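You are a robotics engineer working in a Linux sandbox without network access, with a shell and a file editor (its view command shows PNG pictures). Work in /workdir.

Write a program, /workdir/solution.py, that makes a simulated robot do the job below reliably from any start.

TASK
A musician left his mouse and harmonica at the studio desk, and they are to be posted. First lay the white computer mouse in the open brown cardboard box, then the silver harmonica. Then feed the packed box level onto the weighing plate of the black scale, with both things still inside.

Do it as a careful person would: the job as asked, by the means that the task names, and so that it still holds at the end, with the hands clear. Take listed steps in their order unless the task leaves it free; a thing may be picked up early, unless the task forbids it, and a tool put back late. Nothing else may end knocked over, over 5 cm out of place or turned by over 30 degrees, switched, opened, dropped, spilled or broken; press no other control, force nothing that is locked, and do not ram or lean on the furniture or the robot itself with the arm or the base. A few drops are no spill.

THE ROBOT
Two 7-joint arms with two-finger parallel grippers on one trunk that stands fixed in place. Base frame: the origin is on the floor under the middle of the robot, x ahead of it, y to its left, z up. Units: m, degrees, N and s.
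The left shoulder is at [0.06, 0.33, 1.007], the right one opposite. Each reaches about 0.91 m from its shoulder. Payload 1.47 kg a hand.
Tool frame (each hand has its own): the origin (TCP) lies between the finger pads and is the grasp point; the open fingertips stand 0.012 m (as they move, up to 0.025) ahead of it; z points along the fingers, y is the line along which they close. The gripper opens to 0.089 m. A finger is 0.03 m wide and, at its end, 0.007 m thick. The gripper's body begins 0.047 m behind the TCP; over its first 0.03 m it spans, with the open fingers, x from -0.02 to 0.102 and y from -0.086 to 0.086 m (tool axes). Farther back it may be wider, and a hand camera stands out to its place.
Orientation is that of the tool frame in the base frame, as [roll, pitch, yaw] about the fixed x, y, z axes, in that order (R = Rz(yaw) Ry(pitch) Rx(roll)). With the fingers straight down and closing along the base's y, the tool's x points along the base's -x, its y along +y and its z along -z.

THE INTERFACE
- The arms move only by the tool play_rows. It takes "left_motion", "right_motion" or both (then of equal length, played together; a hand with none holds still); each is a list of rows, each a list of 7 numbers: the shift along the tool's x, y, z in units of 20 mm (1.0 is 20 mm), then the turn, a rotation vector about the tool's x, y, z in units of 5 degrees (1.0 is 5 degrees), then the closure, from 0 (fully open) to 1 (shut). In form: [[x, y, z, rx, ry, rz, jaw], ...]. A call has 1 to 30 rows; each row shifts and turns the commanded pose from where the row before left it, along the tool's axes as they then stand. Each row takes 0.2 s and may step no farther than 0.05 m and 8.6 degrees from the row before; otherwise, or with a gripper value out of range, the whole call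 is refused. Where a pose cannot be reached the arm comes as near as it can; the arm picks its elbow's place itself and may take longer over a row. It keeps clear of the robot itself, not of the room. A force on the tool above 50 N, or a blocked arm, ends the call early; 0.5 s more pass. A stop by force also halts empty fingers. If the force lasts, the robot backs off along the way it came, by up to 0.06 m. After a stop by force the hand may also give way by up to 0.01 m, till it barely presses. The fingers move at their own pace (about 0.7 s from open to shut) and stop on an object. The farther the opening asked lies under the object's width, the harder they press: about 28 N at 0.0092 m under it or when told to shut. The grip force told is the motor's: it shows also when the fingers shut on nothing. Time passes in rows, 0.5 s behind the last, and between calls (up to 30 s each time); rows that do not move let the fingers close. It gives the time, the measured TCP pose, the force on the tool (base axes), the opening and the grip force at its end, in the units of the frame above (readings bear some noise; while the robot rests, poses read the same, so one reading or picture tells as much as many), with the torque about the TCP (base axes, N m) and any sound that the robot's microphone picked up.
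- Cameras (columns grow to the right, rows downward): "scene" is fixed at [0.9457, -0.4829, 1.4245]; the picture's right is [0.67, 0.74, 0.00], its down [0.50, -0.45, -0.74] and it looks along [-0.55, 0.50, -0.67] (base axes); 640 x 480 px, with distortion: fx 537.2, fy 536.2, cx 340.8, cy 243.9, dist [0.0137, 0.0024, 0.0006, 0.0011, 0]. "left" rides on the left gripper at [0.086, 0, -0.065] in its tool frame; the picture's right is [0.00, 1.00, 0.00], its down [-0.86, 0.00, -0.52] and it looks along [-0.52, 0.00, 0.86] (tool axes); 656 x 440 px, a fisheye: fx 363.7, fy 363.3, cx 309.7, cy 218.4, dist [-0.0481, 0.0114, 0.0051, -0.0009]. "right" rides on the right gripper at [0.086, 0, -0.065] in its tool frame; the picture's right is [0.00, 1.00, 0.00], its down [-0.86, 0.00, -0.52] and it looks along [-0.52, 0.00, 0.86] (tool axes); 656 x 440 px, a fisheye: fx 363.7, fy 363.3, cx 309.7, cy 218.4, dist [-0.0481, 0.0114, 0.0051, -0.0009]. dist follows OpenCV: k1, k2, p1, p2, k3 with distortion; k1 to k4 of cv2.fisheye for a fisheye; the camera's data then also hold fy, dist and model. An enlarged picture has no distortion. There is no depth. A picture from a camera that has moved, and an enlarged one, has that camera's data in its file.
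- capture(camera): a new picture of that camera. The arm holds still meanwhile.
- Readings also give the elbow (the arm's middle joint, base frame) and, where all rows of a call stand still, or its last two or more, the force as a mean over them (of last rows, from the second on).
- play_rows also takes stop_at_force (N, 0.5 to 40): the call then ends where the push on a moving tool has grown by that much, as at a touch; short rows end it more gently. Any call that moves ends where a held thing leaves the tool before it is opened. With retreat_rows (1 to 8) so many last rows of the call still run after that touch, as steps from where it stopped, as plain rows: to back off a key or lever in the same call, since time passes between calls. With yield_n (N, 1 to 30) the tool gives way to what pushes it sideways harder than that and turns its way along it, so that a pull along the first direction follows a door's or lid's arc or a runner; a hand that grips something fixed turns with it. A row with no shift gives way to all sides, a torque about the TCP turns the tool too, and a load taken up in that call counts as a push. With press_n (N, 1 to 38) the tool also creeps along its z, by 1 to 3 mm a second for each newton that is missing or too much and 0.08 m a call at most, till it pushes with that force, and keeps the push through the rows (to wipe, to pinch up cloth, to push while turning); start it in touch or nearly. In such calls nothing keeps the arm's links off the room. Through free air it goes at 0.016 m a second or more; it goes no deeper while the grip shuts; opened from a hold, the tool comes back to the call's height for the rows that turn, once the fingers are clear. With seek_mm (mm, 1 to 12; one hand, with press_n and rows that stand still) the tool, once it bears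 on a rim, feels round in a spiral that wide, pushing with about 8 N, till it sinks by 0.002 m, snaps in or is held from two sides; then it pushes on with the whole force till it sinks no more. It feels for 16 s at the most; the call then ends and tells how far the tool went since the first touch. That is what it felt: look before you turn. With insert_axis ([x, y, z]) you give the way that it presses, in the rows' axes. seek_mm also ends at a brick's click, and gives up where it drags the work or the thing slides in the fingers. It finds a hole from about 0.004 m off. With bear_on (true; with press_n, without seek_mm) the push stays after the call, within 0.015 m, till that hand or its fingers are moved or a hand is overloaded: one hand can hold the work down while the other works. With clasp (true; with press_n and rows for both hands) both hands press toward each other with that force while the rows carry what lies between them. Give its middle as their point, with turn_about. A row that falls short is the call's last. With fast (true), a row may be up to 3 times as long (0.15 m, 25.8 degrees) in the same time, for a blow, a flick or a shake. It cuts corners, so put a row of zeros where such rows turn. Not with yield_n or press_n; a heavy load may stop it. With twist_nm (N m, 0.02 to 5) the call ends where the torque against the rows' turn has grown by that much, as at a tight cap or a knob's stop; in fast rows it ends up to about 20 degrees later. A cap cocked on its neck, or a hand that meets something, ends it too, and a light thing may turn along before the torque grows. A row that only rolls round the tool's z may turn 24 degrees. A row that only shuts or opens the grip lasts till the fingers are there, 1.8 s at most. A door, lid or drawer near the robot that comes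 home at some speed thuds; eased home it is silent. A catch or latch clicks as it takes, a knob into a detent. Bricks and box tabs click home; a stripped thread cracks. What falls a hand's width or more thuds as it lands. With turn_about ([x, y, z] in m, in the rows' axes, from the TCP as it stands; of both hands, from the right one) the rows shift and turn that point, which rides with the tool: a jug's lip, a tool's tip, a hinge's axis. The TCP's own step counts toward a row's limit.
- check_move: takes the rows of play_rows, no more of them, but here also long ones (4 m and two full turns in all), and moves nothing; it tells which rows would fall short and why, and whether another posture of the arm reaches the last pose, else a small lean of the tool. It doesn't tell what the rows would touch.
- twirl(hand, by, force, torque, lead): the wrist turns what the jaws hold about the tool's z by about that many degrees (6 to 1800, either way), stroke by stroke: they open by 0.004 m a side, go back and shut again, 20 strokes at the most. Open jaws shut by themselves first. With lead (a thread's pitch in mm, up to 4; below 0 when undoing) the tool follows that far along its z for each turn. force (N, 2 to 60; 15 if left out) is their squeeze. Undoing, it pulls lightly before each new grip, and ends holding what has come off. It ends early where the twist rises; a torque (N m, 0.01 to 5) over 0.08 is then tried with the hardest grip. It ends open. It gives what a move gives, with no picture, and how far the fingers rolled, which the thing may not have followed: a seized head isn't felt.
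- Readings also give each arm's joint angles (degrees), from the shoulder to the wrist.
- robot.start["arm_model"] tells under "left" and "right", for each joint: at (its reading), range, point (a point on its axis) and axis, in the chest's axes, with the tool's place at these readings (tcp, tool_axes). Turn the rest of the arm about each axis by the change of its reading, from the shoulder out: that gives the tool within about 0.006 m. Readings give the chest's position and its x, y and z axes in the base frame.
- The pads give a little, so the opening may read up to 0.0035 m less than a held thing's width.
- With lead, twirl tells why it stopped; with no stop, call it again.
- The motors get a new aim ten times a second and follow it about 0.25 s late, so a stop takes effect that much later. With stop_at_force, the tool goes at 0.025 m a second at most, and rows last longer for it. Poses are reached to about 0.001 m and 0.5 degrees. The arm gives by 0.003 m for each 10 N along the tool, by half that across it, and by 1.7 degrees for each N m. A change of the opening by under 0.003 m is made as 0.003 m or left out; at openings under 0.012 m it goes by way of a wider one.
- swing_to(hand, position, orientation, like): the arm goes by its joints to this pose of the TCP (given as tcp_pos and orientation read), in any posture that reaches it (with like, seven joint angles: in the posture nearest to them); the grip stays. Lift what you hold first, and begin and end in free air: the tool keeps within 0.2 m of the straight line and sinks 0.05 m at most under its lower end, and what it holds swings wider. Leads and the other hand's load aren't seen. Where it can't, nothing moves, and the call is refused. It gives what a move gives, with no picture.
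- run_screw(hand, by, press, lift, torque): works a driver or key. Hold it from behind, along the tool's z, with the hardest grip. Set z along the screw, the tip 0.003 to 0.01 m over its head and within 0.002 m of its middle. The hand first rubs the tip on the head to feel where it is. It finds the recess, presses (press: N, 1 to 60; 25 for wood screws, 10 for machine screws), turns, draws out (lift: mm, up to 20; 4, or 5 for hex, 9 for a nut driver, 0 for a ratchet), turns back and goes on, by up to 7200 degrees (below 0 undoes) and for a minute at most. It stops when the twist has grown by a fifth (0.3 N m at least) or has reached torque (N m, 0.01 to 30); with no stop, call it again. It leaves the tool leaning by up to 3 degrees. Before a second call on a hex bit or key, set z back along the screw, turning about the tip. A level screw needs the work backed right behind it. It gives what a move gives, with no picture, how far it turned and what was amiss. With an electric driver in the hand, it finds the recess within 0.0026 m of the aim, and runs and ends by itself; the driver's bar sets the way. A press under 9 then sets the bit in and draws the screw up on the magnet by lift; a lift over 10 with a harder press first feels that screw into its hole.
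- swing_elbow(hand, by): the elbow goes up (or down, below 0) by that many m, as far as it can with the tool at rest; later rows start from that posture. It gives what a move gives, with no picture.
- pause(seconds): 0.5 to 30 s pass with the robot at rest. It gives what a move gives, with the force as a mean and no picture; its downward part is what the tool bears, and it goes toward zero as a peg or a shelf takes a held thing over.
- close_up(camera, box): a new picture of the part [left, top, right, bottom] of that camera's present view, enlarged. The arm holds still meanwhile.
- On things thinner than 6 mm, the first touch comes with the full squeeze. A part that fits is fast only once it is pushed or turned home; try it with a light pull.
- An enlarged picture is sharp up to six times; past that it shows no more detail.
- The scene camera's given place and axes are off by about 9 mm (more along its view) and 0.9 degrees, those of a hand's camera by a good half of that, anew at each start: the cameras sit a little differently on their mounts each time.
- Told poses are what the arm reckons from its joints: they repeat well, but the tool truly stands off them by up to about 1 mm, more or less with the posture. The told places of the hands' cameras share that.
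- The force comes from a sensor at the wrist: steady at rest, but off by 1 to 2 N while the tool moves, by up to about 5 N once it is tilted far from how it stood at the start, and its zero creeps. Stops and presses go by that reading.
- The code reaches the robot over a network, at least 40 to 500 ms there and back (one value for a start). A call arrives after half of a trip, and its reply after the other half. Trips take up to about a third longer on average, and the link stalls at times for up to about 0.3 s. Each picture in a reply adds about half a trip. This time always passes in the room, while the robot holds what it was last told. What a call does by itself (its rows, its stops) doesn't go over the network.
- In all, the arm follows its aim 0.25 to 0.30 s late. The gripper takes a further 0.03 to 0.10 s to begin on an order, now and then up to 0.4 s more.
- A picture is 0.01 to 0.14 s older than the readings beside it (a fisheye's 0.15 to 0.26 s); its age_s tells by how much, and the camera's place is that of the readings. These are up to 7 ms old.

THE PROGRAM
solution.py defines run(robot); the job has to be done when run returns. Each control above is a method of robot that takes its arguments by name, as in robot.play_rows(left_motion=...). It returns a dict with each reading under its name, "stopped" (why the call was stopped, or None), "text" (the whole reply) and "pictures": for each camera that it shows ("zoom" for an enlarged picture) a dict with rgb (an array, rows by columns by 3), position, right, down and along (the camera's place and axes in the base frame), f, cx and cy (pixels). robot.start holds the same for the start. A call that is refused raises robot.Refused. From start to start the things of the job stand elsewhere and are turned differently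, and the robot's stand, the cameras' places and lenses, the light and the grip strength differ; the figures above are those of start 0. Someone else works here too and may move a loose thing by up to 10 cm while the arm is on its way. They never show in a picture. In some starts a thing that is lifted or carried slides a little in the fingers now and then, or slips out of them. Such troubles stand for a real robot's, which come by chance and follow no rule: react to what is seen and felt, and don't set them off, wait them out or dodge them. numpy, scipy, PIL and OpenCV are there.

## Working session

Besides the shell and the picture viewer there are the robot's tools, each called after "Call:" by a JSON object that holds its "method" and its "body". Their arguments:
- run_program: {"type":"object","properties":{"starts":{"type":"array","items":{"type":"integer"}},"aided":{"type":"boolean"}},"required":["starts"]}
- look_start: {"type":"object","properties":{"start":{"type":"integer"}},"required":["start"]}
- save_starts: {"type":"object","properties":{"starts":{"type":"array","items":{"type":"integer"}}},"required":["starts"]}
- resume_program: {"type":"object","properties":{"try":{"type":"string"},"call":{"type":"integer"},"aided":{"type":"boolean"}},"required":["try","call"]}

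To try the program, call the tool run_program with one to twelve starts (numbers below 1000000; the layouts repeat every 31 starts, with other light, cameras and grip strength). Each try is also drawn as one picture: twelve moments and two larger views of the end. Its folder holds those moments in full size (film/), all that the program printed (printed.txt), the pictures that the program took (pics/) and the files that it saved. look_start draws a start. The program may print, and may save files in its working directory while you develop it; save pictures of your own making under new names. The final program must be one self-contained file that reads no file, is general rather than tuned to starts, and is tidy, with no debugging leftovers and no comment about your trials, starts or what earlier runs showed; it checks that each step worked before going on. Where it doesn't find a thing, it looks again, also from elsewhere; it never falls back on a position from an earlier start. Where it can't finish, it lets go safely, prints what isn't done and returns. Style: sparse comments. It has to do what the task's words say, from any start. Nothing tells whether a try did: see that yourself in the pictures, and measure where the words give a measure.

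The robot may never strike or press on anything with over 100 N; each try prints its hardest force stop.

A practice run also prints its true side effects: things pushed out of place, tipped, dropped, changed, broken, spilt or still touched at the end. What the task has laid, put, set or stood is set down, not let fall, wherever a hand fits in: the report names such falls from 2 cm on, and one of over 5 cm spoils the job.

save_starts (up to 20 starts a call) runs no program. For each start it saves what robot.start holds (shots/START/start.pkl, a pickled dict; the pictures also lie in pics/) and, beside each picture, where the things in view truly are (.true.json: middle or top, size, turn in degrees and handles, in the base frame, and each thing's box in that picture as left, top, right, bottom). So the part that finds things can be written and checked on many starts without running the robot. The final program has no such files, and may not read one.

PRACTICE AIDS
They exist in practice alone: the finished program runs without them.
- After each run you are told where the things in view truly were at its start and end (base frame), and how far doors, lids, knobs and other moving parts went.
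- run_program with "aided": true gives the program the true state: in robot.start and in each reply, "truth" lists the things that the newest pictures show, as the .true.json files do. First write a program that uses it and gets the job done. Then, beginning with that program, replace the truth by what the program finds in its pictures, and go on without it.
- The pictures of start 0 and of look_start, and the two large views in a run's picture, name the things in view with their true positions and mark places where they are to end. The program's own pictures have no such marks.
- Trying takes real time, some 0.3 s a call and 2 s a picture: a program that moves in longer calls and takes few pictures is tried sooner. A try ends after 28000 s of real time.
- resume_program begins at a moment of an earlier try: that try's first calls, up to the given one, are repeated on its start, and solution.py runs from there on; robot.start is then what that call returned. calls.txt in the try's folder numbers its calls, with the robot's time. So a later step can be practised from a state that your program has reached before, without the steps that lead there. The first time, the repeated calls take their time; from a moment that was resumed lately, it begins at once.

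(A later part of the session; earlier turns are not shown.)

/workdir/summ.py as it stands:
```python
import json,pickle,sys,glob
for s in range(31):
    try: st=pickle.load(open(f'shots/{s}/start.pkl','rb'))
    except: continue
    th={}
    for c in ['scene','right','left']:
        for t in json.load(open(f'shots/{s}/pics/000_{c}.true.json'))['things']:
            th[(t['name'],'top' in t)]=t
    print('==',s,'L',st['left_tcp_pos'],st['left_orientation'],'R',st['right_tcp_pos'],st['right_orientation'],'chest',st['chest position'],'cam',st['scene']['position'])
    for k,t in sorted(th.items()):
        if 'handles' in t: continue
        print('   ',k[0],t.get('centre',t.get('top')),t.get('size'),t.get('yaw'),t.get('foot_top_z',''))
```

```bash
cd /workdir; sed -i "s/st\['scene'\]/st['pictures']['scene']/" summ.py; python3 summ.py
```

```text
== 0 L [0.4698, 0.2534, 1.018] [-180.0, 0.0, -180.0] R [0.3792, -0.0976, 1.079] [180.0, 0.0, 180.0] chest [0.0001, 0.0002, 1.007] cam [ 0.9457 -0.4829  1.4245]
    computer mouse [0.565, 0.275, 0.776] [0.059, 0.103, 0.026] -78.0 [0.763, 0.789]
    harmonica [0.72, -0.043, 0.769] [0.088, 0.025, 0.018] 88.0 [0.76, 0.778]
    kitchen scale [0.55, -0.25, 0.769] [0.17, 0.22, 0.018] -90.0 [0.76, 0.778]
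    kitchen scale pan [0.568, -0.25, 0.778] [0.146, 0.14] -90.0 
    mailing box [0.561, 0.084, 0.78] [0.19, 0.15, 0.04] -85.0 [0.76, 0.8]
    mailing box [0.561, 0.084, 0.763] [0.18, 0.14] -85.0 
    round mouse pad [0.587, 0.285, 0.761] [0.198, 0.198, 0.003] -90.0 [0.76, 0.763]
    small video monitor [0.717, 0.152, 0.838] [0.215, 0.075, 0.157] -92.0 [0.76, 0.917]
== 1 L [0.435, 0.1584, 1.0552] [-180.0, 0.0, -180.0] R [0.5172, -0.3677, 1.0053] [-180.0, 0.0, -179.9] chest [0.0001, 0.0001, 1.0071] cam [0.8555 0.3859 1.5157]
    blue patch lead [0.8, -0.55, 0.764] None None 
    computer mouse [0.565, 0.225, 0.776] [0.059, 0.103, 0.026] -78.0 [0.763, 0.789]
    first blue patch lead plug [0.78, -0.383, 0.766] [0.012, 0.012, 0.062] -1.0 [0.76, 0.773]
    first red patch lead plug [0.71, -0.373, 0.766] [0.012, 0.012, 0.062] -1.0 [0.76, 0.773]
    harmonica [0.72, -0.196, 0.769] [0.088, 0.025, 0.018] 97.0 [0.76, 0.778]
    kitchen scale [0.55, -0.3, 0.769] [0.17, 0.22, 0.018] -90.0 [0.76, 0.778]
    kitchen scale pan [0.568, -0.3, 0.778] [0.146, 0.14] -90.0 
    mailing box [0.502, -0.062, 0.78] [0.19, 0.15, 0.04] 29.0 [0.76, 0.8]
    mailing box [0.502, -0.062, 0.763] [0.18, 0.14] 29.0 
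    red patch lead [0.73, -0.54, 0.764] None None 
    round mouse pad [0.587, 0.235, 0.761] [0.198, 0.198, 0.003] -90.0 [0.76, 0.763]
    small video monitor [0.717, 0.103, 0.838] [0.215, 0.075, 0.157] -92.0 [0.76, 0.917]
== 2 L [0.4369, 0.1519, 1.0425] [-179.9, 0.0, 179.9] R [0.4007, -0.2328, 1.079] [-180.0, 0.1, 179.9] chest [0.0, -0.0001, 1.0069] cam [ 0.7502 -0.4664  1.5552]
    computer mouse [0.565, 0.275, 0.776] [0.059, 0.103, 0.026] -78.0 [0.763, 0.789]
    harmonica [0.676, -0.103, 0.769] [0.088, 0.025, 0.018] -59.0 [0.76, 0.778]
    kitchen scale [0.55, -0.25, 0.769] [0.17, 0.22, 0.018] -90.0 [0.76, 0.778]
    kitchen scale pan [0.568, -0.25, 0.778] [0.146, 0.14] -90.0 
    mailing box [0.523, -0.01, 0.78] [0.19, 0.15, 0.04] 74.0 [0.76, 0.8]
    mailing box [0.523, -0.01, 0.763] [0.18, 0.14] 74.0 
    round mouse pad [0.587, 0.285, 0.761] [0.198, 0.198, 0.003] -90.0 [0.76, 0.763]
    small video monitor [0.717, 0.152, 0.838] [0.215, 0.075, 0.157] -92.0 [0.76, 0.917]
== 3 L [0.4544, 0.0879, 0.9942] [-180.0, 0.0, 179.9] R [0.4126, -0.2092, 1.069] [180.0, 0.0, 180.0] chest [-0.0001, 0.0001, 1.0072] cam [ 0.887  -0.4141  1.5162]
    computer mouse [0.515, 0.225, 0.776] [0.059, 0.103, 0.026] -78.0 [0.763, 0.789]
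    first red patch lead plug [0.66, -0.373, 0.766] [0.012, 0.012, 0.062] -1.0 [0.76, 0.773]
    harmonica [0.593, -0.167, 0.769] [0.088, 0.025, 0.018] 17.0 [0.76, 0.778]
    kitchen scale [0.5, -0.3, 0.769] [0.17, 0.22, 0.018] -90.0 [0.76, 0.778]
    kitchen scale pan [0.518, -0.3, 0.778] [0.146, 0.14] -90.0 
    mailing box [0.5, -0.03, 0.78] [0.19, 0.15, 0.04] -90.0 [0.76, 0.8]
    mailing box [0.5, -0.03, 0.763] [0.18, 0.14] -90.0 
    round mouse pad [0.537, 0.235, 0.761] [0.198, 0.198, 0.003] -90.0 [0.76, 0.763]
    small video monitor [0.667, 0.102, 0.838] [0.215, 0.075, 0.157] -92.0 [0.76, 0.917]
== 4 L [0.3881, 0.0494, 1.0772] [-179.9, -0.1, 180.0] R [0.4825, -0.3493, 0.9832] [-179.9, -0.1, 179.9] chest [-0.0001, -0.0002, 1.007] cam [0.413  0.6337 1.4287]
    blue patch lead [0.75, -0.55, 0.764] None None 
    computer mouse [0.515, 0.225, 0.776] [0.059, 0.103, 0.026] -78.0 [0.763, 0.789]
    first blue patch lead plug [0.73, -0.383, 0.766] [0.012, 0.012, 0.062] -1.0 [0.76, 0.773]
    first red patch lead plug [0.66, -0.373, 0.766] [0.012, 0.012, 0.062] -1.0 [0.76, 0.773]
    harmonica [0.665, -0.29, 0.769] [0.088, 0.025, 0.018] 140.0 [0.76, 0.778]
    kitchen scale [0.5, -0.3, 0.769] [0.17, 0.22, 0.018] -90.0 [0.76, 0.778]
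    kitchen scale pan [0.518, -0.3, 0.778] [0.146, 0.14] -90.0 
    mailing box [0.459, -0.062, 0.78] [0.19, 0.15, 0.04] -27.0 [0.76, 0.8]
    mailing box [0.459, -0.062, 0.763] [0.18, 0.14] -27.0 
    red patch lead [0.68, -0.54, 0.764] None None 
    round mouse pad [0.537, 0.235, 0.761] [0.198, 0.198, 0.003] -90.0 [0.76, 0.763]
    small video monitor [0.667, 0.102, 0.838] [0.215, 0.075, 0.157] -92.0 [0.76, 0.917]
== 5 L [0.441, 0.1411, 1.0199] [-180.0, 0.0, 179.9] R [0.4305, -0.2379, 1.0859] [180.0, 0.0, 180.0] chest [-0.0, -0.0, 1.0069] cam [ 0.9294 -0.5733  1.3798]
    computer mouse [0.515, 0.225, 0.776] [0.059, 0.103, 0.026] -78.0 [0.763, 0.789]
    first red patch lead plug [0.66, -0.373, 0.766] [0.012, 0.012, 0.062] -1.0 [0.76, 0.773]
    harmonica [0.701, -0.121, 0.769] [0.088, 0.025, 0.018] 6.0 [0.76, 0.778]
    kitchen scale [0.5, -0.3, 0.769] [0.17, 0.22, 0.018] -90.0 [0.76, 0.778]
    kitchen scale pan [0.518, -0.3, 0.778] [0.146, 0.14] -90.0 
    mailing box [0.474, -0.044, 0.78] [0.19, 0.15, 0.04] -64.0 [0.76, 0.8]
    mailing box [0.474, -0.044, 0.763] [0.18, 0.14] -64.0 
    round mouse pad [0.537, 0.235, 0.761] [0.198, 0.198, 0.003] -90.0 [0.76, 0.763]
    small video monitor [0.667, 0.102, 0.838] [0.215, 0.075, 0.157] -92.0 [0.76, 0.917]
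== 6 L [0.4923, 0.1228, 0.9776] [-180.0, 0.0, -179.9] R [0.5495, -0.3182, 0.9802] [-180.0, 0.1, 180.0] chest [0.0001, 0.0, 1.0071] cam [0.9739 0.1427 1.5757]
    blue patch lead [0.8, -0.55, 0.764] None None 
    computer mouse [0.565, 0.225, 0.776] [0.059, 0.103, 0.026] -78.0 [0.763, 0.789]
    first blue patch lead plug [0.78, -0.383, 0.766] [0.012, 0.012, 0.062] -1.0 [0.76, 0.773]
    first red patch lead plug [0.71, -0.373, 0.766] [0.012, 0.012, 0.062] -1.0 [0.76, 0.773]
    harmonica [0.745, -0.145, 0.769] [0.088, 0.025, 0.018] -106.0 [0.76, 0.778]
    kitchen scale [0.55, -0.3, 0.769] [0.17, 0.22, 0.018] -90.0 [0.76, 0.778]
    kitchen scale pan [0.568, -0.3, 0.778] [0.146, 0.14] -90.0 
    mailing box [0.525, 0.001, 0.78] [0.19, 0.15, 0.04] -88.0 [0.76, 0.8]
    mailing box [0.525, 0.001, 0.763] [0.18, 0.14] -88.0 
    red patch lead [0.73, -0.54, 0.764] None None 
    round mouse pad [0.587, 0.235, 0.761] [0.198, 0.198, 0.003] -90.0 [0.76, 0.763]
    small video monitor [0.717, 0.103, 0.838] [0.215, 0.075, 0.157] -92.0 [0.76, 0.917]
== 7 L [0.4457, 0.1224, 1.0501] [179.9, 0.0, -180.0] R [0.4008, -0.232, 1.086] [180.0, 0.1, 179.9] chest [-0.0, -0.0001, 1.0069] cam [ 0.7217 -0.6575  1.4072]
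    computer mouse [0.515, 0.225, 0.776] [0.059, 0.103, 0.026] -78.0 [0.763, 0.789]
    first red patch lead plug [0.66, -0.373, 0.766] [0.012, 0.012, 0.062] -1.0 [0.76, 0.773]
    harmonica [0.687, -0.208, 0.769] [0.088, 0.025, 0.018] 63.0 [0.76, 0.778]
    kitchen scale [0.5, -0.3, 0.769] [0.17, 0.22, 0.018] -90.0 [0.76, 0.778]
    kitchen scale pan [0.518, -0.3, 0.778] [0.146, 0.14] -90.0 
    mailing box [0.465, 0.009, 0.78] [0.19, 0.15, 0.04] 123.0 [0.76, 0.8]
    mailing box [0.465, 0.009, 0.763] [0.18, 0.14] 123.0 
    round mouse pad [0.537, 0.235, 0.761] [0.198, 0.198, 0.003] -90.0 [0.76, 0.763]
    small video monitor [0.667, 0.102, 0.838] [0.215, 0.075, 0.157] -92.0 [0.76, 0.917]
== 8 L [0.4905, 0.6152, 1.0005] [-180.0, 0.0, -179.9] R [0.3932, -0.2447, 1.0593] [180.0, 0.0, 179.9] chest [0.0001, 0.0001, 1.0069] cam [0.9201 0.7796 1.5116]
    computer keyboard [0.588, 0.562, 0.765] [0.42, 0.118, 0.01] -87.0 [0.76, 0.77]
    computer mouse [0.565, 0.225, 0.776] [0.059, 0.103, 0.026] -78.0 [0.763, 0.789]
    curved screen [0.945, 0.457, 1.101] [0.698, 0.22, 0.409] -90.0 [0.897, 1.306]
    harmonica [0.736, -0.274, 0.769] [0.088, 0.025, 0.018] -178.0 [0.76, 0.778]
    kitchen scale [0.55, -0.3, 0.769] [0.17, 0.22, 0.018] -90.0 [0.76, 0.778]
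    kitchen scale pan [0.568, -0.3, 0.778] [0.146, 0.14] -90.0 
    mailing box [0.528, -0.074, 0.78] [0.19, 0.15, 0.04] -34.0 [0.76, 0.8]
    mailing box [0.528, -0.074, 0.763] [0.18, 0.14] -34.0 
== 9 L [0.4366, 0.1536, 1.0051] [180.0, 0.0, -180.0] R [0.4596, -0.2851, 1.0206] [180.0, 0.0, 180.0] chest [-0.0001, -0.0001, 1.007] cam [ 0.8873 -0.729   1.819 ]
    computer mouse [0.515, 0.175, 0.776] [0.059, 0.103, 0.026] -78.0 [0.763, 0.789]
    first blue patch lead plug [0.73, -0.433, 0.766] [0.012, 0.012, 0.062] -1.0 [0.76, 0.773]
    first red patch lead plug [0.66, -0.423, 0.766] [0.012, 0.012, 0.062] -1.0 [0.76, 0.773]
    harmonica [0.681, -0.167, 0.769] [0.088, 0.025, 0.018] 135.0 [0.76, 0.778]
    kitchen scale [0.5, -0.35, 0.769] [0.17, 0.22, 0.018] -90.0 [0.76, 0.778]
    kitchen scale pan [0.518, -0.35, 0.778] [0.146, 0.14] -90.0 
    mailing box [0.463, -0.045, 0.78] [0.19, 0.15, 0.04] -43.0 [0.76, 0.8]
    mailing box [0.463, -0.045, 0.763] [0.18, 0.14] -43.0 
    round mouse pad [0.537, 0.185, 0.761] [0.198, 0.198, 0.003] -90.0 [0.76, 0.763]
    small video monitor [0.667, 0.052, 0.838] [0.215, 0.075, 0.157] -92.0 [0.76, 0.917]
== 10 L [0.5296, 0.152, 0.9764] [-180.0, 0.0, -180.0] R [0.3974, -0.2365, 1.0694] [-180.0, 0.0, 180.0] chest [-0.0001, 0.0, 1.0069] cam [0.8325 0.3262 1.5704]
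    computer mouse [0.515, 0.225, 0.776] [0.059, 0.103, 0.026] -78.0 [0.763, 0.789]
    first red patch lead plug [0.66, -0.373, 0.766] [0.012, 0.012, 0.062] -1.0 [0.76, 0.773]
    harmonica [0.672, -0.237, 0.769] [0.088, 0.025, 0.018] -18.0 [0.76, 0.778]
    kitchen scale [0.5, -0.3, 0.769] [0.17, 0.22, 0.018] -90.0 [0.76, 0.778]
    kitchen scale pan [0.518, -0.3, 0.778] [0.146, 0.14] -90.0 
    mailing box [0.499, 0.008, 0.78] [0.19, 0.15, 0.04] -96.0 [0.76, 0.8]
    mailing box [0.499, 0.008, 0.763] [0.18, 0.14] -96.0 
    pen cup [0.9, 0.065, 0.94] [0.064, 0.062, 0.085] -90.0 [0.897, 0.982]
    round mouse pad [0.537, 0.235, 0.761] [0.198, 0.198, 0.003] -90.0 [0.76, 0.763]
    small video monitor [0.667, 0.102, 0.838] [0.215, 0.075, 0.157] -92.0 [0.76, 0.917]
== 11 L [0.4481, 0.1145, 1.0001] [-179.9, 0.0, -180.0] R [0.4548, -0.2858, 1.0356] [-180.0, 0.0, -180.0] chest [-0.0001, 0.0002, 1.0069] cam [0.6535 0.6396 1.3576]
    computer mouse [0.565, 0.225, 0.776] [0.059, 0.103, 0.026] -78.0 [0.763, 0.789]
    first blue patch lead plug [0.78, -0.383, 0.766] [0.012, 0.012, 0.062] -1.0 [0.76, 0.773]
    first red patch lead plug [0.71, -0.373, 0.766] [0.012, 0.012, 0.062] -1.0 [0.76, 0.773]
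    harmonica [0.728, -0.279, 0.769] [0.088, 0.025, 0.018] -173.0 [0.76, 0.778]
    kitchen scale [0.55, -0.3, 0.769] [0.17, 0.22, 0.018] -90.0 [0.76, 0.778]
    kitchen scale pan [0.568, -0.3, 0.778] [0.146, 0.14] -90.0 
    mailing box [0.534, -0.071, 0.78] [0.19, 0.15, 0.04] 153.0 [0.76, 0.8]
    mailing box [0.534, -0.071, 0.763] [0.18, 0.14] 153.0 
    round mouse pad [0.587, 0.235, 0.761] [0.198, 0.198, 0.003] -90.0 [0.76, 0.763]
    small video monitor [0.717, 0.102, 0.838] [0.215, 0.075, 0.157] -92.0 [0.76, 0.917]
== 12 L [0.4855, 0.1073, 1.0375] [-180.0, 0.0, -180.0] R [0.4329, -0.2386, 1.0851] [-180.0, -0.2, 180.0] chest [0.0, -0.0001, 1.0068] cam [ 0.4615 -0.7188  1.4127]
    computer mouse [0.565, 0.225, 0.776] [0.059, 0.103, 0.026] -78.0 [0.763, 0.789]
    first red patch lead plug [0.71, -0.373, 0.766] [0.012, 0.012, 0.062] -1.0 [0.76, 0.773]
    harmonica [0.705, -0.054, 0.769] [0.088, 0.025, 0.018] -21.0 [0.76, 0.778]
    kitchen scale [0.55, -0.3, 0.769] [0.17, 0.22, 0.018] -90.0 [0.76, 0.778]
    kitchen scale pan [0.568, -0.3, 0.778] [0.146, 0.14] -90.0 
    mailing box [0.565, -0.083, 0.78] [0.19, 0.15, 0.04] 86.0 [0.76, 0.8]
    mailing box [0.565, -0.083, 0.763] [0.18, 0.14] 86.0 
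    round mouse pad [0.587, 0.235, 0.761] [0.198, 0.198, 0.003] -90.0 [0.76, 0.763]
    small video monitor [0.717, 0.102, 0.838] [0.215, 0.075, 0.157] -92.0 [0.76, 0.917]
== 13 L [0.4602, 0.6564, 1.0673] [180.0, 0.0, -179.9] R [0.4213, -0.1911, 1.0721] [-180.0, 0.1, 179.9] chest [0.0001, -0.0001, 1.0071] cam [0.8917 0.7676 1.5894]
    computer keyboard [0.588, 0.562, 0.765] [0.42, 0.118, 0.01] -87.0 [0.76, 0.77]
    computer mouse [0.565, 0.225, 0.776] [0.059, 0.103, 0.026] -78.0 [0.763, 0.789]
    harmonica [0.735, -0.154, 0.769] [0.088, 0.025, 0.018] 77.0 [0.76, 0.778]
    kitchen scale [0.55, -0.3, 0.769] [0.17, 0.22, 0.018] -90.0 [0.76, 0.778]
    kitchen scale pan [0.568, -0.3, 0.778] [0.146, 0.14] -90.0 
    mailing box [0.498, -0.002, 0.78] [0.19, 0.15, 0.04] 74.0 [0.76, 0.8]
    mailing box [0.498, -0.002, 0.763] [0.18, 0.14] 74.0 
== 14 L [0.4085, 0.2173, 1.046] [-180.0, 0.0, 180.0] R [0.4251, -0.1824, 1.0426] [-179.9, 0.0, 180.0] chest [-0.0002, -0.0002, 1.0069] cam [0.497  0.6396 1.4517]
    computer mouse [0.565, 0.275, 0.776] [0.059, 0.103, 0.026] -78.0 [0.763, 0.789]
    first red patch lead plug [0.71, -0.323, 0.766] [0.012, 0.012, 0.062] -1.0 [0.76, 0.773]
    harmonica [0.673, -0.011, 0.769] [0.088, 0.025, 0.018] -32.0 [0.76, 0.778]
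    kitchen scale [0.55, -0.25, 0.769] [0.17, 0.22, 0.018] -90.0 [0.76, 0.778]
    kitchen scale pan [0.568, -0.25, 0.778] [0.146, 0.14] -90.0 
    mailing box [0.504, 0.029, 0.78] [0.19, 0.15, 0.04] -12.0 [0.76, 0.8]
    mailing box [0.504, 0.029, 0.763] [0.18, 0.14] -12.0 
    round mouse pad [0.587, 0.285, 0.761] [0.198, 0.198, 0.003] -90.0 [0.76, 0.763]
    small video monitor [0.717, 0.152, 0.838] [0.215, 0.075, 0.157] -92.0 [0.76, 0.917]
== 15 L [0.3778, 0.1041, 1.0817] [-179.9, 0.0, 179.9] R [0.5074, -0.3285, 0.9821] [-179.9, 0.0, -180.0] chest [-0.0, -0.0, 1.007] cam [0.6233 0.8476 1.6531]
    computer mouse [0.565, 0.175, 0.776] [0.059, 0.103, 0.026] -78.0 [0.763, 0.789]
    first blue patch lead plug [0.78, -0.433, 0.766] [0.012, 0.012, 0.062] -1.0 [0.76, 0.773]
    first red patch lead plug [0.71, -0.423, 0.766] [0.012, 0.012, 0.062] -1.0 [0.76, 0.773]
    harmonica [0.755, -0.325, 0.769] [0.088, 0.025, 0.018] -62.0 [0.76, 0.778]
    kitchen scale [0.55, -0.35, 0.769] [0.17, 0.22, 0.018] -90.0 [0.76, 0.778]
    kitchen scale pan [0.568, -0.35, 0.778] [0.146, 0.14] -90.0 
    mailing box [0.558, -0.045, 0.78] [0.19, 0.15, 0.04] 91.0 [0.76, 0.8]
    mailing box [0.558, -0.045, 0.763] [0.18, 0.14] 91.0 
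    red patch lead [0.73, -0.59, 0.764] None None 
    round mouse pad [0.587, 0.185, 0.761] [0.198, 0.198, 0.003] -90.0 [0.76, 0.763]
    small video monitor [0.717, 0.052, 0.838] [0.215, 0.075, 0.157] -92.0 [0.76, 0.917]
== 16 L [0.4592, 0.1869, 1.0187] [179.9, -0.1, 179.9] R [0.5012, -0.2093, 0.98] [-179.8, 0.1, 179.9] chest [0.0001, 0.0001, 1.007] cam [ 0.9679 -0.544   1.3314]
    computer mouse [0.565, 0.275, 0.776] [0.059, 0.103, 0.026] -78.0 [0.763, 0.789]
    first blue patch lead plug [0.78, -0.333, 0.766] [0.012, 0.012, 0.062] -1.0 [0.76, 0.773]
    first red patch lead plug [0.71, -0.323, 0.766] [0.012, 0.012, 0.062] -1.0 [0.76, 0.773]
    harmonica [0.762, -0.136, 0.769] [0.088, 0.025, 0.018] 46.0 [0.76, 0.778]
    kitchen scale [0.55, -0.25, 0.769] [0.17, 0.22, 0.018] -90.0 [0.76, 0.778]
    kitchen scale pan [0.568, -0.25, 0.778] [0.146, 0.14] -90.0 
    mailing box [0.527, 0.05, 0.78] [0.19, 0.15, 0.04] 160.0 [0.76, 0.8]
    mailing box [0.527, 0.05, 0.763] [0.18, 0.14] 160.0 
    red patch lead [0.73, -0.49, 0.764] None None 
    round mouse pad [0.587, 0.285, 0.761] [0.198, 0.198, 0.003] -90.0 [0.76, 0.763]
    small video monitor [0.717, 0.152, 0.838] [0.215, 0.075, 0.157] -92.0 [0.76, 0.917]
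== 17 L [0.4382, 0.1483, 0.9867] [180.0, 0.0, -180.0] R [0.4041, -0.2256, 1.0797] [180.0, 0.0, 179.9] chest [0.0001, 0.0001, 1.007] cam [ 0.7457 -0.4512  1.5858]
    computer mouse [0.565, 0.275, 0.776] [0.059, 0.103, 0.026] -78.0 [0.763, 0.789]
    harmonica [0.78, -0.145, 0.769] [0.088, 0.025, 0.018] 57.0 [0.76, 0.778]
    kitchen scale [0.55, -0.25, 0.769] [0.17, 0.22, 0.018] -90.0 [0.76, 0.778]
    kitchen scale pan [0.568, -0.25, 0.778] [0.146, 0.14] -90.0 
    mailing box [0.539, -0.018, 0.78] [0.19, 0.15, 0.04] -119.0 [0.76, 0.8]
    mailing box [0.539, -0.018, 0.763] [0.18, 0.14] -119.0 
    round mouse pad [0.587, 0.285, 0.761] [0.198, 0.198, 0.003] -90.0 [0.76, 0.763]
    small video monitor [0.717, 0.152, 0.838] [0.215, 0.075, 0.157] -92.0 [0.76, 0.917]
== 18 L [0.4531, 0.0955, 1.043] [180.0, 0.0, 179.9] R [0.3897, -0.2496, 1.0748] [179.9, 0.0, 179.9] chest [0.0001, 0.0, 1.0071] cam [ 0.7521 -0.4757  1.5912]
    computer mouse [0.565, 0.225, 0.776] [0.059, 0.103, 0.026] -78.0 [0.763, 0.789]
    harmonica [0.753, -0.161, 0.769] [0.088, 0.025, 0.018] -168.0 [0.76, 0.778]
    kitchen scale [0.55, -0.3, 0.769] [0.17, 0.22, 0.018] -90.0 [0.76, 0.778]
    kitchen scale pan [0.568, -0.3, 0.778] [0.146, 0.14] -90.0 
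    mailing box [0.509, -0.086, 0.78] [0.19, 0.15, 0.04] -12.0 [0.76, 0.8]
    mailing box [0.509, -0.086, 0.763] [0.18, 0.14] -12.0 
    round mouse pad [0.587, 0.235, 0.761] [0.198, 0.198, 0.003] -90.0 [0.76, 0.763]
    small video monitor [0.717, 0.102, 0.838] [0.215, 0.075, 0.157] -92.0 [0.76, 0.917]
== 19 L [0.3876, 0.0566, 1.0723] [-180.0, 0.0, 179.9] R [0.4395, -0.2379, 0.9979] [179.9, 0.0, -180.0] chest [-0.0002, -0.0, 1.0069] cam [0.3869 0.5308 1.4662]
    computer mouse [0.565, 0.175, 0.776] [0.059, 0.103, 0.026] -78.0 [0.763, 0.789]
    first red patch lead plug [0.71, -0.423, 0.766] [0.012, 0.012, 0.062] -1.0 [0.76, 0.773]
    harmonica [0.663, -0.165, 0.769] [0.088, 0.025, 0.018] -126.0 [0.76, 0.778]
    kitchen scale [0.55, -0.35, 0.769] [0.17, 0.22, 0.018] -90.0 [0.76, 0.778]
    kitchen scale pan [0.568, -0.35, 0.778] [0.146, 0.14] -90.0 
    mailing box [0.505, -0.069, 0.78] [0.19, 0.15, 0.04] -1.0 [0.76, 0.8]
    mailing box [0.505, -0.069, 0.763] [0.18, 0.14] -1.0 
    round mouse pad [0.587, 0.185, 0.761] [0.198, 0.198, 0.003] -90.0 [0.76, 0.763]
    small video monitor [0.717, 0.052, 0.838] [0.215, 0.075, 0.157] -92.0 [0.76, 0.917]
== 20 L [0.4383, 0.1485, 0.9907] [-180.0, 0.0, -180.0] R [0.4078, -0.2192, 1.0547] [180.0, 0.0, -180.0] chest [-0.0, -0.0, 1.0071] cam [1.0446 0.447  1.8276]
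    computer mouse [0.515, 0.275, 0.776] [0.059, 0.103, 0.026] -78.0 [0.763, 0.789]
    first blue patch lead plug [0.73, -0.333, 0.766] [0.012, 0.012, 0.062] -1.0 [0.76, 0.773]
    first red patch lead plug [0.66, -0.323, 0.766] [0.012, 0.012, 0.062] -1.0 [0.76, 0.773]
    harmonica [0.712, -0.069, 0.769] [0.088, 0.025, 0.018] 144.0 [0.76, 0.778]
    kitchen scale [0.5, -0.25, 0.769] [0.17, 0.22, 0.018] -90.0 [0.76, 0.778]
    kitchen scale pan [0.518, -0.25, 0.778] [0.146, 0.14] -90.0 
    mailing box [0.452, 0.013, 0.78] [0.19, 0.15, 0.04] 35.0 [0.76, 0.8]
    mailing box [0.452, 0.013, 0.763] [0.18, 0.14] 35.0 
    round mouse pad [0.537, 0.285, 0.761] [0.198, 0.198, 0.003] -90.0 [0.76, 0.763]
    small video monitor [0.667, 0.152, 0.838] [0.215, 0.075, 0.157] -92.0 [0.76, 0.917]
== 21 L [0.4255, 0.182, 1.0124] [180.0, 0.0, 180.0] R [0.5625, -0.306, 1.021] [180.0, 0.1, 180.0] chest [0.0001, 0.0001, 1.0069] cam [ 0.8274 -0.6263  1.4103]
    blue patch lead [0.8, -0.55, 0.764] None None 
    computer mouse [0.565, 0.225, 0.776] [0.059, 0.103, 0.026] -78.0 [0.763, 0.789]
    first blue patch lead plug [0.78, -0.383, 0.766] [0.012, 0.012, 0.062] -1.0 [0.76, 0.773]
    first red patch lead plug [0.71, -0.373, 0.766] [0.012, 0.012, 0.062] -1.0 [0.76, 0.773]
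    harmonica [0.67, -0.164, 0.769] [0.088, 0.025, 0.018] 166.0 [0.76, 0.778]
    kitchen scale [0.55, -0.3, 0.769] [0.17, 0.22, 0.018] -90.0 [0.76, 0.778]
    kitchen scale pan [0.568, -0.3, 0.778] [0.146, 0.14] -90.0 
    mailing box [0.545, -0.004, 0.78] [0.19, 0.15, 0.04] -123.0 [0.76, 0.8]
    mailing box [0.545, -0.004, 0.763] [0.18, 0.14] -123.0 
    red patch lead [0.73, -0.54, 0.764] None None 
    round mouse pad [0.587, 0.235, 0.761] [0.198, 0.198, 0.003] -90.0 [0.76, 0.763]
    small video monitor [0.717, 0.103, 0.838] [0.215, 0.075, 0.157] -92.0 [0.76, 0.917]
== 22 L [0.4263, 0.1805, 1.0628] [179.9, 0.0, 180.0] R [0.4194, -0.1959, 1.0354] [180.0, 0.0, 180.0] chest [0.0, -0.0, 1.0069] cam [ 0.8466 -0.3999  1.5522]
    computer mouse [0.515, 0.225, 0.776] [0.059, 0.103, 0.026] -78.0 [0.763, 0.789]
    first red patch lead plug [0.66, -0.373, 0.766] [0.012, 0.012, 0.062] -1.0 [0.76, 0.773]
    harmonica [0.666, -0.197, 0.769] [0.088, 0.025, 0.018] 60.0 [0.76, 0.778]
    kitchen scale [0.5, -0.3, 0.769] [0.17, 0.22, 0.018] -90.0 [0.76, 0.778]
    kitchen scale pan [0.518, -0.3, 0.778] [0.146, 0.14] -90.0 
    mailing box [0.485, 0.013, 0.78] [0.19, 0.15, 0.04] 180.0 [0.76, 0.8]
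    mailing box [0.485, 0.013, 0.763] [0.18, 0.14] 180.0 
    round mouse pad [0.537, 0.235, 0.761] [0.198, 0.198, 0.003] -90.0 [0.76, 0.763]
    small video monitor [0.667, 0.102, 0.838] [0.215, 0.075, 0.157] -92.0 [0.76, 0.917]
== 23 L [0.3961, 0.239, 1.0582] [180.0, 0.0, -180.0] R [0.3743, -0.115, 1.0711] [-180.0, 0.0, -180.0] chest [-0.0001, -0.0, 1.0071] cam [0.2247 0.7268 1.3356]
    computer mouse [0.615, 0.375, 0.776] [0.059, 0.103, 0.026] -78.0 [0.763, 0.789]
    harmonica [0.838, -0.071, 0.769] [0.088, 0.025, 0.018] -73.0 [0.76, 0.778]
    kitchen scale [0.6, -0.15, 0.769] [0.17, 0.22, 0.018] -90.0 [0.76, 0.778]
    kitchen scale pan [0.618, -0.15, 0.778] [0.146, 0.14] -90.0 
    mailing box [0.57, 0.088, 0.78] [0.19, 0.15, 0.04] 9.0 [0.76, 0.8]
    mailing box [0.57, 0.088, 0.763] [0.18, 0.14] 9.0 
    round mouse pad [0.637, 0.385, 0.761] [0.198, 0.198, 0.003] -90.0 [0.76, 0.763]
    small video monitor [0.767, 0.252, 0.838] [0.215, 0.075, 0.157] -92.0 [0.76, 0.917]
== 24 L [0.4473, 0.1187, 1.0302] [-180.0, 0.0, -180.0] R [0.4181, -0.1985, 1.0499] [-180.0, 0.1, 180.0] chest [0.0, -0.0001, 1.007] cam [ 0.7412 -0.532   1.5427]
    computer mouse [0.565, 0.225, 0.776] [0.059, 0.103, 0.026] -78.0 [0.763, 0.789]
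    first red patch lead plug [0.71, -0.373, 0.766] [0.012, 0.012, 0.062] -1.0 [0.76, 0.773]
    harmonica [0.673, -0.097, 0.769] [0.088, 0.025, 0.018] -55.0 [0.76, 0.778]
    kitchen scale [0.55, -0.3, 0.769] [0.17, 0.22, 0.018] -90.0 [0.76, 0.778]
    kitchen scale pan [0.568, -0.3, 0.778] [0.146, 0.14] -90.0 
    mailing box [0.55, -0.03, 0.78] [0.19, 0.15, 0.04] -90.0 [0.76, 0.8]
    mailing box [0.55, -0.03, 0.763] [0.18, 0.14] -90.0 
    round mouse pad [0.587, 0.235, 0.761] [0.198, 0.198, 0.003] -90.0 [0.76, 0.763]
    small video monitor [0.717, 0.102, 0.838] [0.215, 0.075, 0.157] -92.0 [0.76, 0.917]
== 25 L [0.4407, 0.1393, 1.0391] [-180.0, 0.0, 179.9] R [0.4002, -0.233, 1.0862] [-179.9, 0.2, 179.9] chest [0.0, 0.0001, 1.007] cam [0.7929 0.3599 1.5253]
    computer mouse [0.515, 0.175, 0.776] [0.059, 0.103, 0.026] -78.0 [0.763, 0.789]
    harmonica [0.688, -0.253, 0.769] [0.088, 0.025, 0.018] -112.0 [0.76, 0.778]
    kitchen scale [0.5, -0.35, 0.769] [0.17, 0.22, 0.018] -90.0 [0.76, 0.778]
    kitchen scale pan [0.518, -0.35, 0.778] [0.146, 0.14] -90.0 
    mailing box [0.461, -0.05, 0.78] [0.19, 0.15, 0.04] -64.0 [0.76, 0.8]
    mailing box [0.461, -0.05, 0.763] [0.18, 0.14] -64.0 
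    round mouse pad [0.537, 0.185, 0.761] [0.198, 0.198, 0.003] -90.0 [0.76, 0.763]
    small video monitor [0.667, 0.052, 0.838] [0.215, 0.075, 0.157] -92.0 [0.76, 0.917]
== 26 L [0.4611, 0.0414, 1.0034] [-180.0, 0.0, -180.0] R [0.4243, -0.3234, 1.0338] [-179.8, 0.1, 179.7] chest [0.0001, 0.0, 1.0069] cam [ 0.7417 -0.526   1.4717]
    computer mouse [0.365, 0.225, 0.776] [0.059, 0.103, 0.026] -78.0 [0.763, 0.789]
    first blue patch lead plug [0.58, -0.383, 0.766] [0.012, 0.012, 0.062] -1.0 [0.76, 0.773]
    first red patch lead plug [0.51, -0.373, 0.766] [0.012, 0.012, 0.062] -1.0 [0.76, 0.773]
    harmonica [0.574, -0.208, 0.769] [0.088, 0.025, 0.018] -124.0 [0.76, 0.778]
    kitchen scale [0.35, -0.3, 0.769] [0.17, 0.22, 0.018] -90.0 [0.76, 0.778]
    kitchen scale pan [0.368, -0.3, 0.778] [0.146, 0.14] -90.0 
    mailing box [0.323, -0.085, 0.78] [0.19, 0.15, 0.04] -10.0 [0.76, 0.8]
    mailing box [0.323, -0.085, 0.763] [0.18, 0.14] -10.0 
    pen cup [0.75, 0.065, 0.94] [0.064, 0.062, 0.085] -90.0 [0.897, 0.982]
    red patch lead [0.53, -0.54, 0.764] None None 
    round mouse pad [0.387, 0.235, 0.761] [0.198, 0.198, 0.003] -90.0 [0.76, 0.763]
    small video monitor [0.517, 0.102, 0.838] [0.215, 0.075, 0.157] -92.0 [0.76, 0.917]
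== 27 L [0.4496, 0.1104, 1.0301] [-180.0, 0.1, 179.9] R [0.4714, -0.2628, 0.9921] [180.0, 0.0, -180.0] chest [0.0001, -0.0001, 1.0068] cam [0.7891 0.4661 1.496 ]
    computer mouse [0.565, 0.225, 0.776] [0.059, 0.103, 0.026] -78.0 [0.763, 0.789]
    first blue patch lead plug [0.78, -0.383, 0.766] [0.012, 0.012, 0.062] -1.0 [0.76, 0.773]
    first red patch lead plug [0.71, -0.373, 0.766] [0.012, 0.012, 0.062] -1.0 [0.76, 0.773]
    harmonica [0.714, -0.13, 0.769] [0.088, 0.025, 0.018] 69.0 [0.76, 0.778]
    kitchen scale [0.55, -0.3, 0.769] [0.17, 0.22, 0.018] -90.0 [0.76, 0.778]
    kitchen scale pan [0.568, -0.3, 0.778] [0.146, 0.14] -90.0 
    mailing box [0.546, -0.071, 0.78] [0.19, 0.15, 0.04] 71.0 [0.76, 0.8]
    mailing box [0.546, -0.071, 0.763] [0.18, 0.14] 71.0 
    red patch lead [0.73, -0.54, 0.764] None None 
    round mouse pad [0.587, 0.235, 0.761] [0.198, 0.198, 0.003] -90.0 [0.76, 0.763]
    small video monitor [0.717, 0.102, 0.838] [0.215, 0.075, 0.157] -92.0 [0.76, 0.917]
== 28 L [0.4316, 0.1668, 1.0039] [180.0, 0.0, 179.9] R [0.5714, -0.2641, 0.9939] [-179.9, -0.1, 180.0] chest [0.0001, 0.0001, 1.007] cam [ 0.882  -0.3969  1.5789]
    blue patch lead [0.8, -0.55, 0.764] None None 
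    computer mouse [0.565, 0.225, 0.776] [0.059, 0.103, 0.026] -78.0 [0.763, 0.789]
    first blue patch lead plug [0.78, -0.383, 0.766] [0.012, 0.012, 0.062] -1.0 [0.76, 0.773]
    first red patch lead plug [0.71, -0.373, 0.766] [0.012, 0.012, 0.062] -1.0 [0.76, 0.773]
    harmonica [0.767, -0.103, 0.769] [0.088, 0.025, 0.018] -143.0 [0.76, 0.778]
    kitchen scale [0.55, -0.3, 0.769] [0.17, 0.22, 0.018] -90.0 [0.76, 0.778]
    kitchen scale pan [0.568, -0.3, 0.778] [0.146, 0.14] -90.0 
    mailing box [0.497, -0.026, 0.78] [0.19, 0.15, 0.04] 80.0 [0.76, 0.8]
    mailing box [0.497, -0.026, 0.763] [0.18, 0.14] 80.0 
    red patch lead [0.73, -0.54, 0.764] None None 
    round mouse pad [0.587, 0.235, 0.761] [0.198, 0.198, 0.003] -90.0 [0.76, 0.763]
    small video monitor [0.717, 0.102, 0.838] [0.215, 0.075, 0.157] -92.0 [0.76, 0.917]
== 29 L [0.4904, 0.0876, 1.0047] [179.9, -0.1, 179.9] R [0.4394, -0.3848, 1.0517] [180.0, 0.0, -180.0] chest [-0.0002, 0.0, 1.0071] cam [ 0.8528 -0.4963  1.5949]
    computer mouse [0.515, 0.175, 0.776] [0.059, 0.103, 0.026] -78.0 [0.763, 0.789]
    first blue patch lead plug [0.73, -0.433, 0.766] [0.012, 0.012, 0.062] -1.0 [0.76, 0.773]
    first red patch lead plug [0.66, -0.423, 0.766] [0.012, 0.012, 0.062] -1.0 [0.76, 0.773]
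    harmonica [0.705, -0.128, 0.769] [0.088, 0.025, 0.018] 41.0 [0.76, 0.778]
    kitchen scale [0.5, -0.35, 0.769] [0.17, 0.22, 0.018] -90.0 [0.76, 0.778]
    kitchen scale pan [0.518, -0.35, 0.778] [0.146, 0.14] -90.0 
    mailing box [0.511, -0.146, 0.78] [0.19, 0.15, 0.04] -96.0 [0.76, 0.8]
    mailing box [0.511, -0.146, 0.763] [0.18, 0.14] -96.0 
    pen cup [0.9, 0.015, 0.94] [0.064, 0.062, 0.085] -90.0 [0.897, 0.982]
    red patch lead [0.68, -0.59, 0.764] None None 
    round mouse pad [0.537, 0.185, 0.761] [0.198, 0.198, 0.003] -90.0 [0.76, 0.763]
    small video monitor [0.667, 0.053, 0.838] [0.215, 0.075, 0.157] -92.0 [0.76, 0.917]
== 30 L [0.4293, 0.1728, 1.0216] [179.9, 0.1, 180.0] R [0.4642, -0.2308, 0.9922] [180.0, 0.1, 179.9] chest [-0.0, -0.0001, 1.007] cam [ 0.819  -0.4549  1.5718]
    computer mouse [0.565, 0.225, 0.776] [0.059, 0.103, 0.026] -78.0 [0.763, 0.789]
    first blue patch lead plug [0.78, -0.383, 0.766] [0.012, 0.012, 0.062] -1.0 [0.76, 0.773]
    first red patch lead plug [0.71, -0.373, 0.766] [0.012, 0.012, 0.062] -1.0 [0.76, 0.773]
    harmonica [0.728, -0.152, 0.769] [0.088, 0.025, 0.018] 6.0 [0.76, 0.778]
    kitchen scale [0.55, -0.3, 0.769] [0.17, 0.22, 0.018] -90.0 [0.76, 0.778]
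    kitchen scale pan [0.568, -0.3, 0.778] [0.146, 0.14] -90.0 
    mailing box [0.521, -0.003, 0.78] [0.19, 0.15, 0.04] 87.0 [0.76, 0.8]
    mailing box [0.521, -0.003, 0.763] [0.18, 0.14] 87.0 
    round mouse pad [0.587, 0.235, 0.761] [0.198, 0.198, 0.003] -90.0 [0.76, 0.763]
    small video monitor [0.717, 0.102, 0.838] [0.215, 0.075, 0.157] -92.0 [0.76, 0.917]
```

```bash
cd /workdir; mkdir -p v; cat > mont.py <<'E'
import sys,cv2,numpy as np
def mont(ims,cols,w=None):
    h=max(i.shape[0] for i in ims); W=max(i.shape[1] for i in ims)
    rows=(len(ims)+cols-1)//cols
    o=np.zeros((rows*h,cols*W,3),np.uint8)
    for k,i in enumerate(ims):
        r,c=divmod(k,cols); o[r*h:r*h+i.shape[0],c*W:c*W+i.shape[1]]=i
    if w: o=cv2.resize(o,(w,int(o.shape[0]*w/o.shape[1])),interpolation=cv2.INTER_AREA)
    return o
if __name__=='__main__':
    ims=[]
    for f in sys.argv[3:]:
        i=cv2.imread(f); cv2.putText(i,f[-34:],(5,15),0,0.5,(0,255,255),1); ims.append(i)
    cv2.imwrite(sys.argv[1],mont(ims,int(sys.argv[2])))
E
python3 mont.py v/a.png 3 shots/{1,2,3,4,5,6,7,8,9}/pics/000_scene.png;python3 mont.py v/b.png 3 shots/{1,2,3,4,5,6,7,8,9}/pics/000_right.png
```

```text
(no output)
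```

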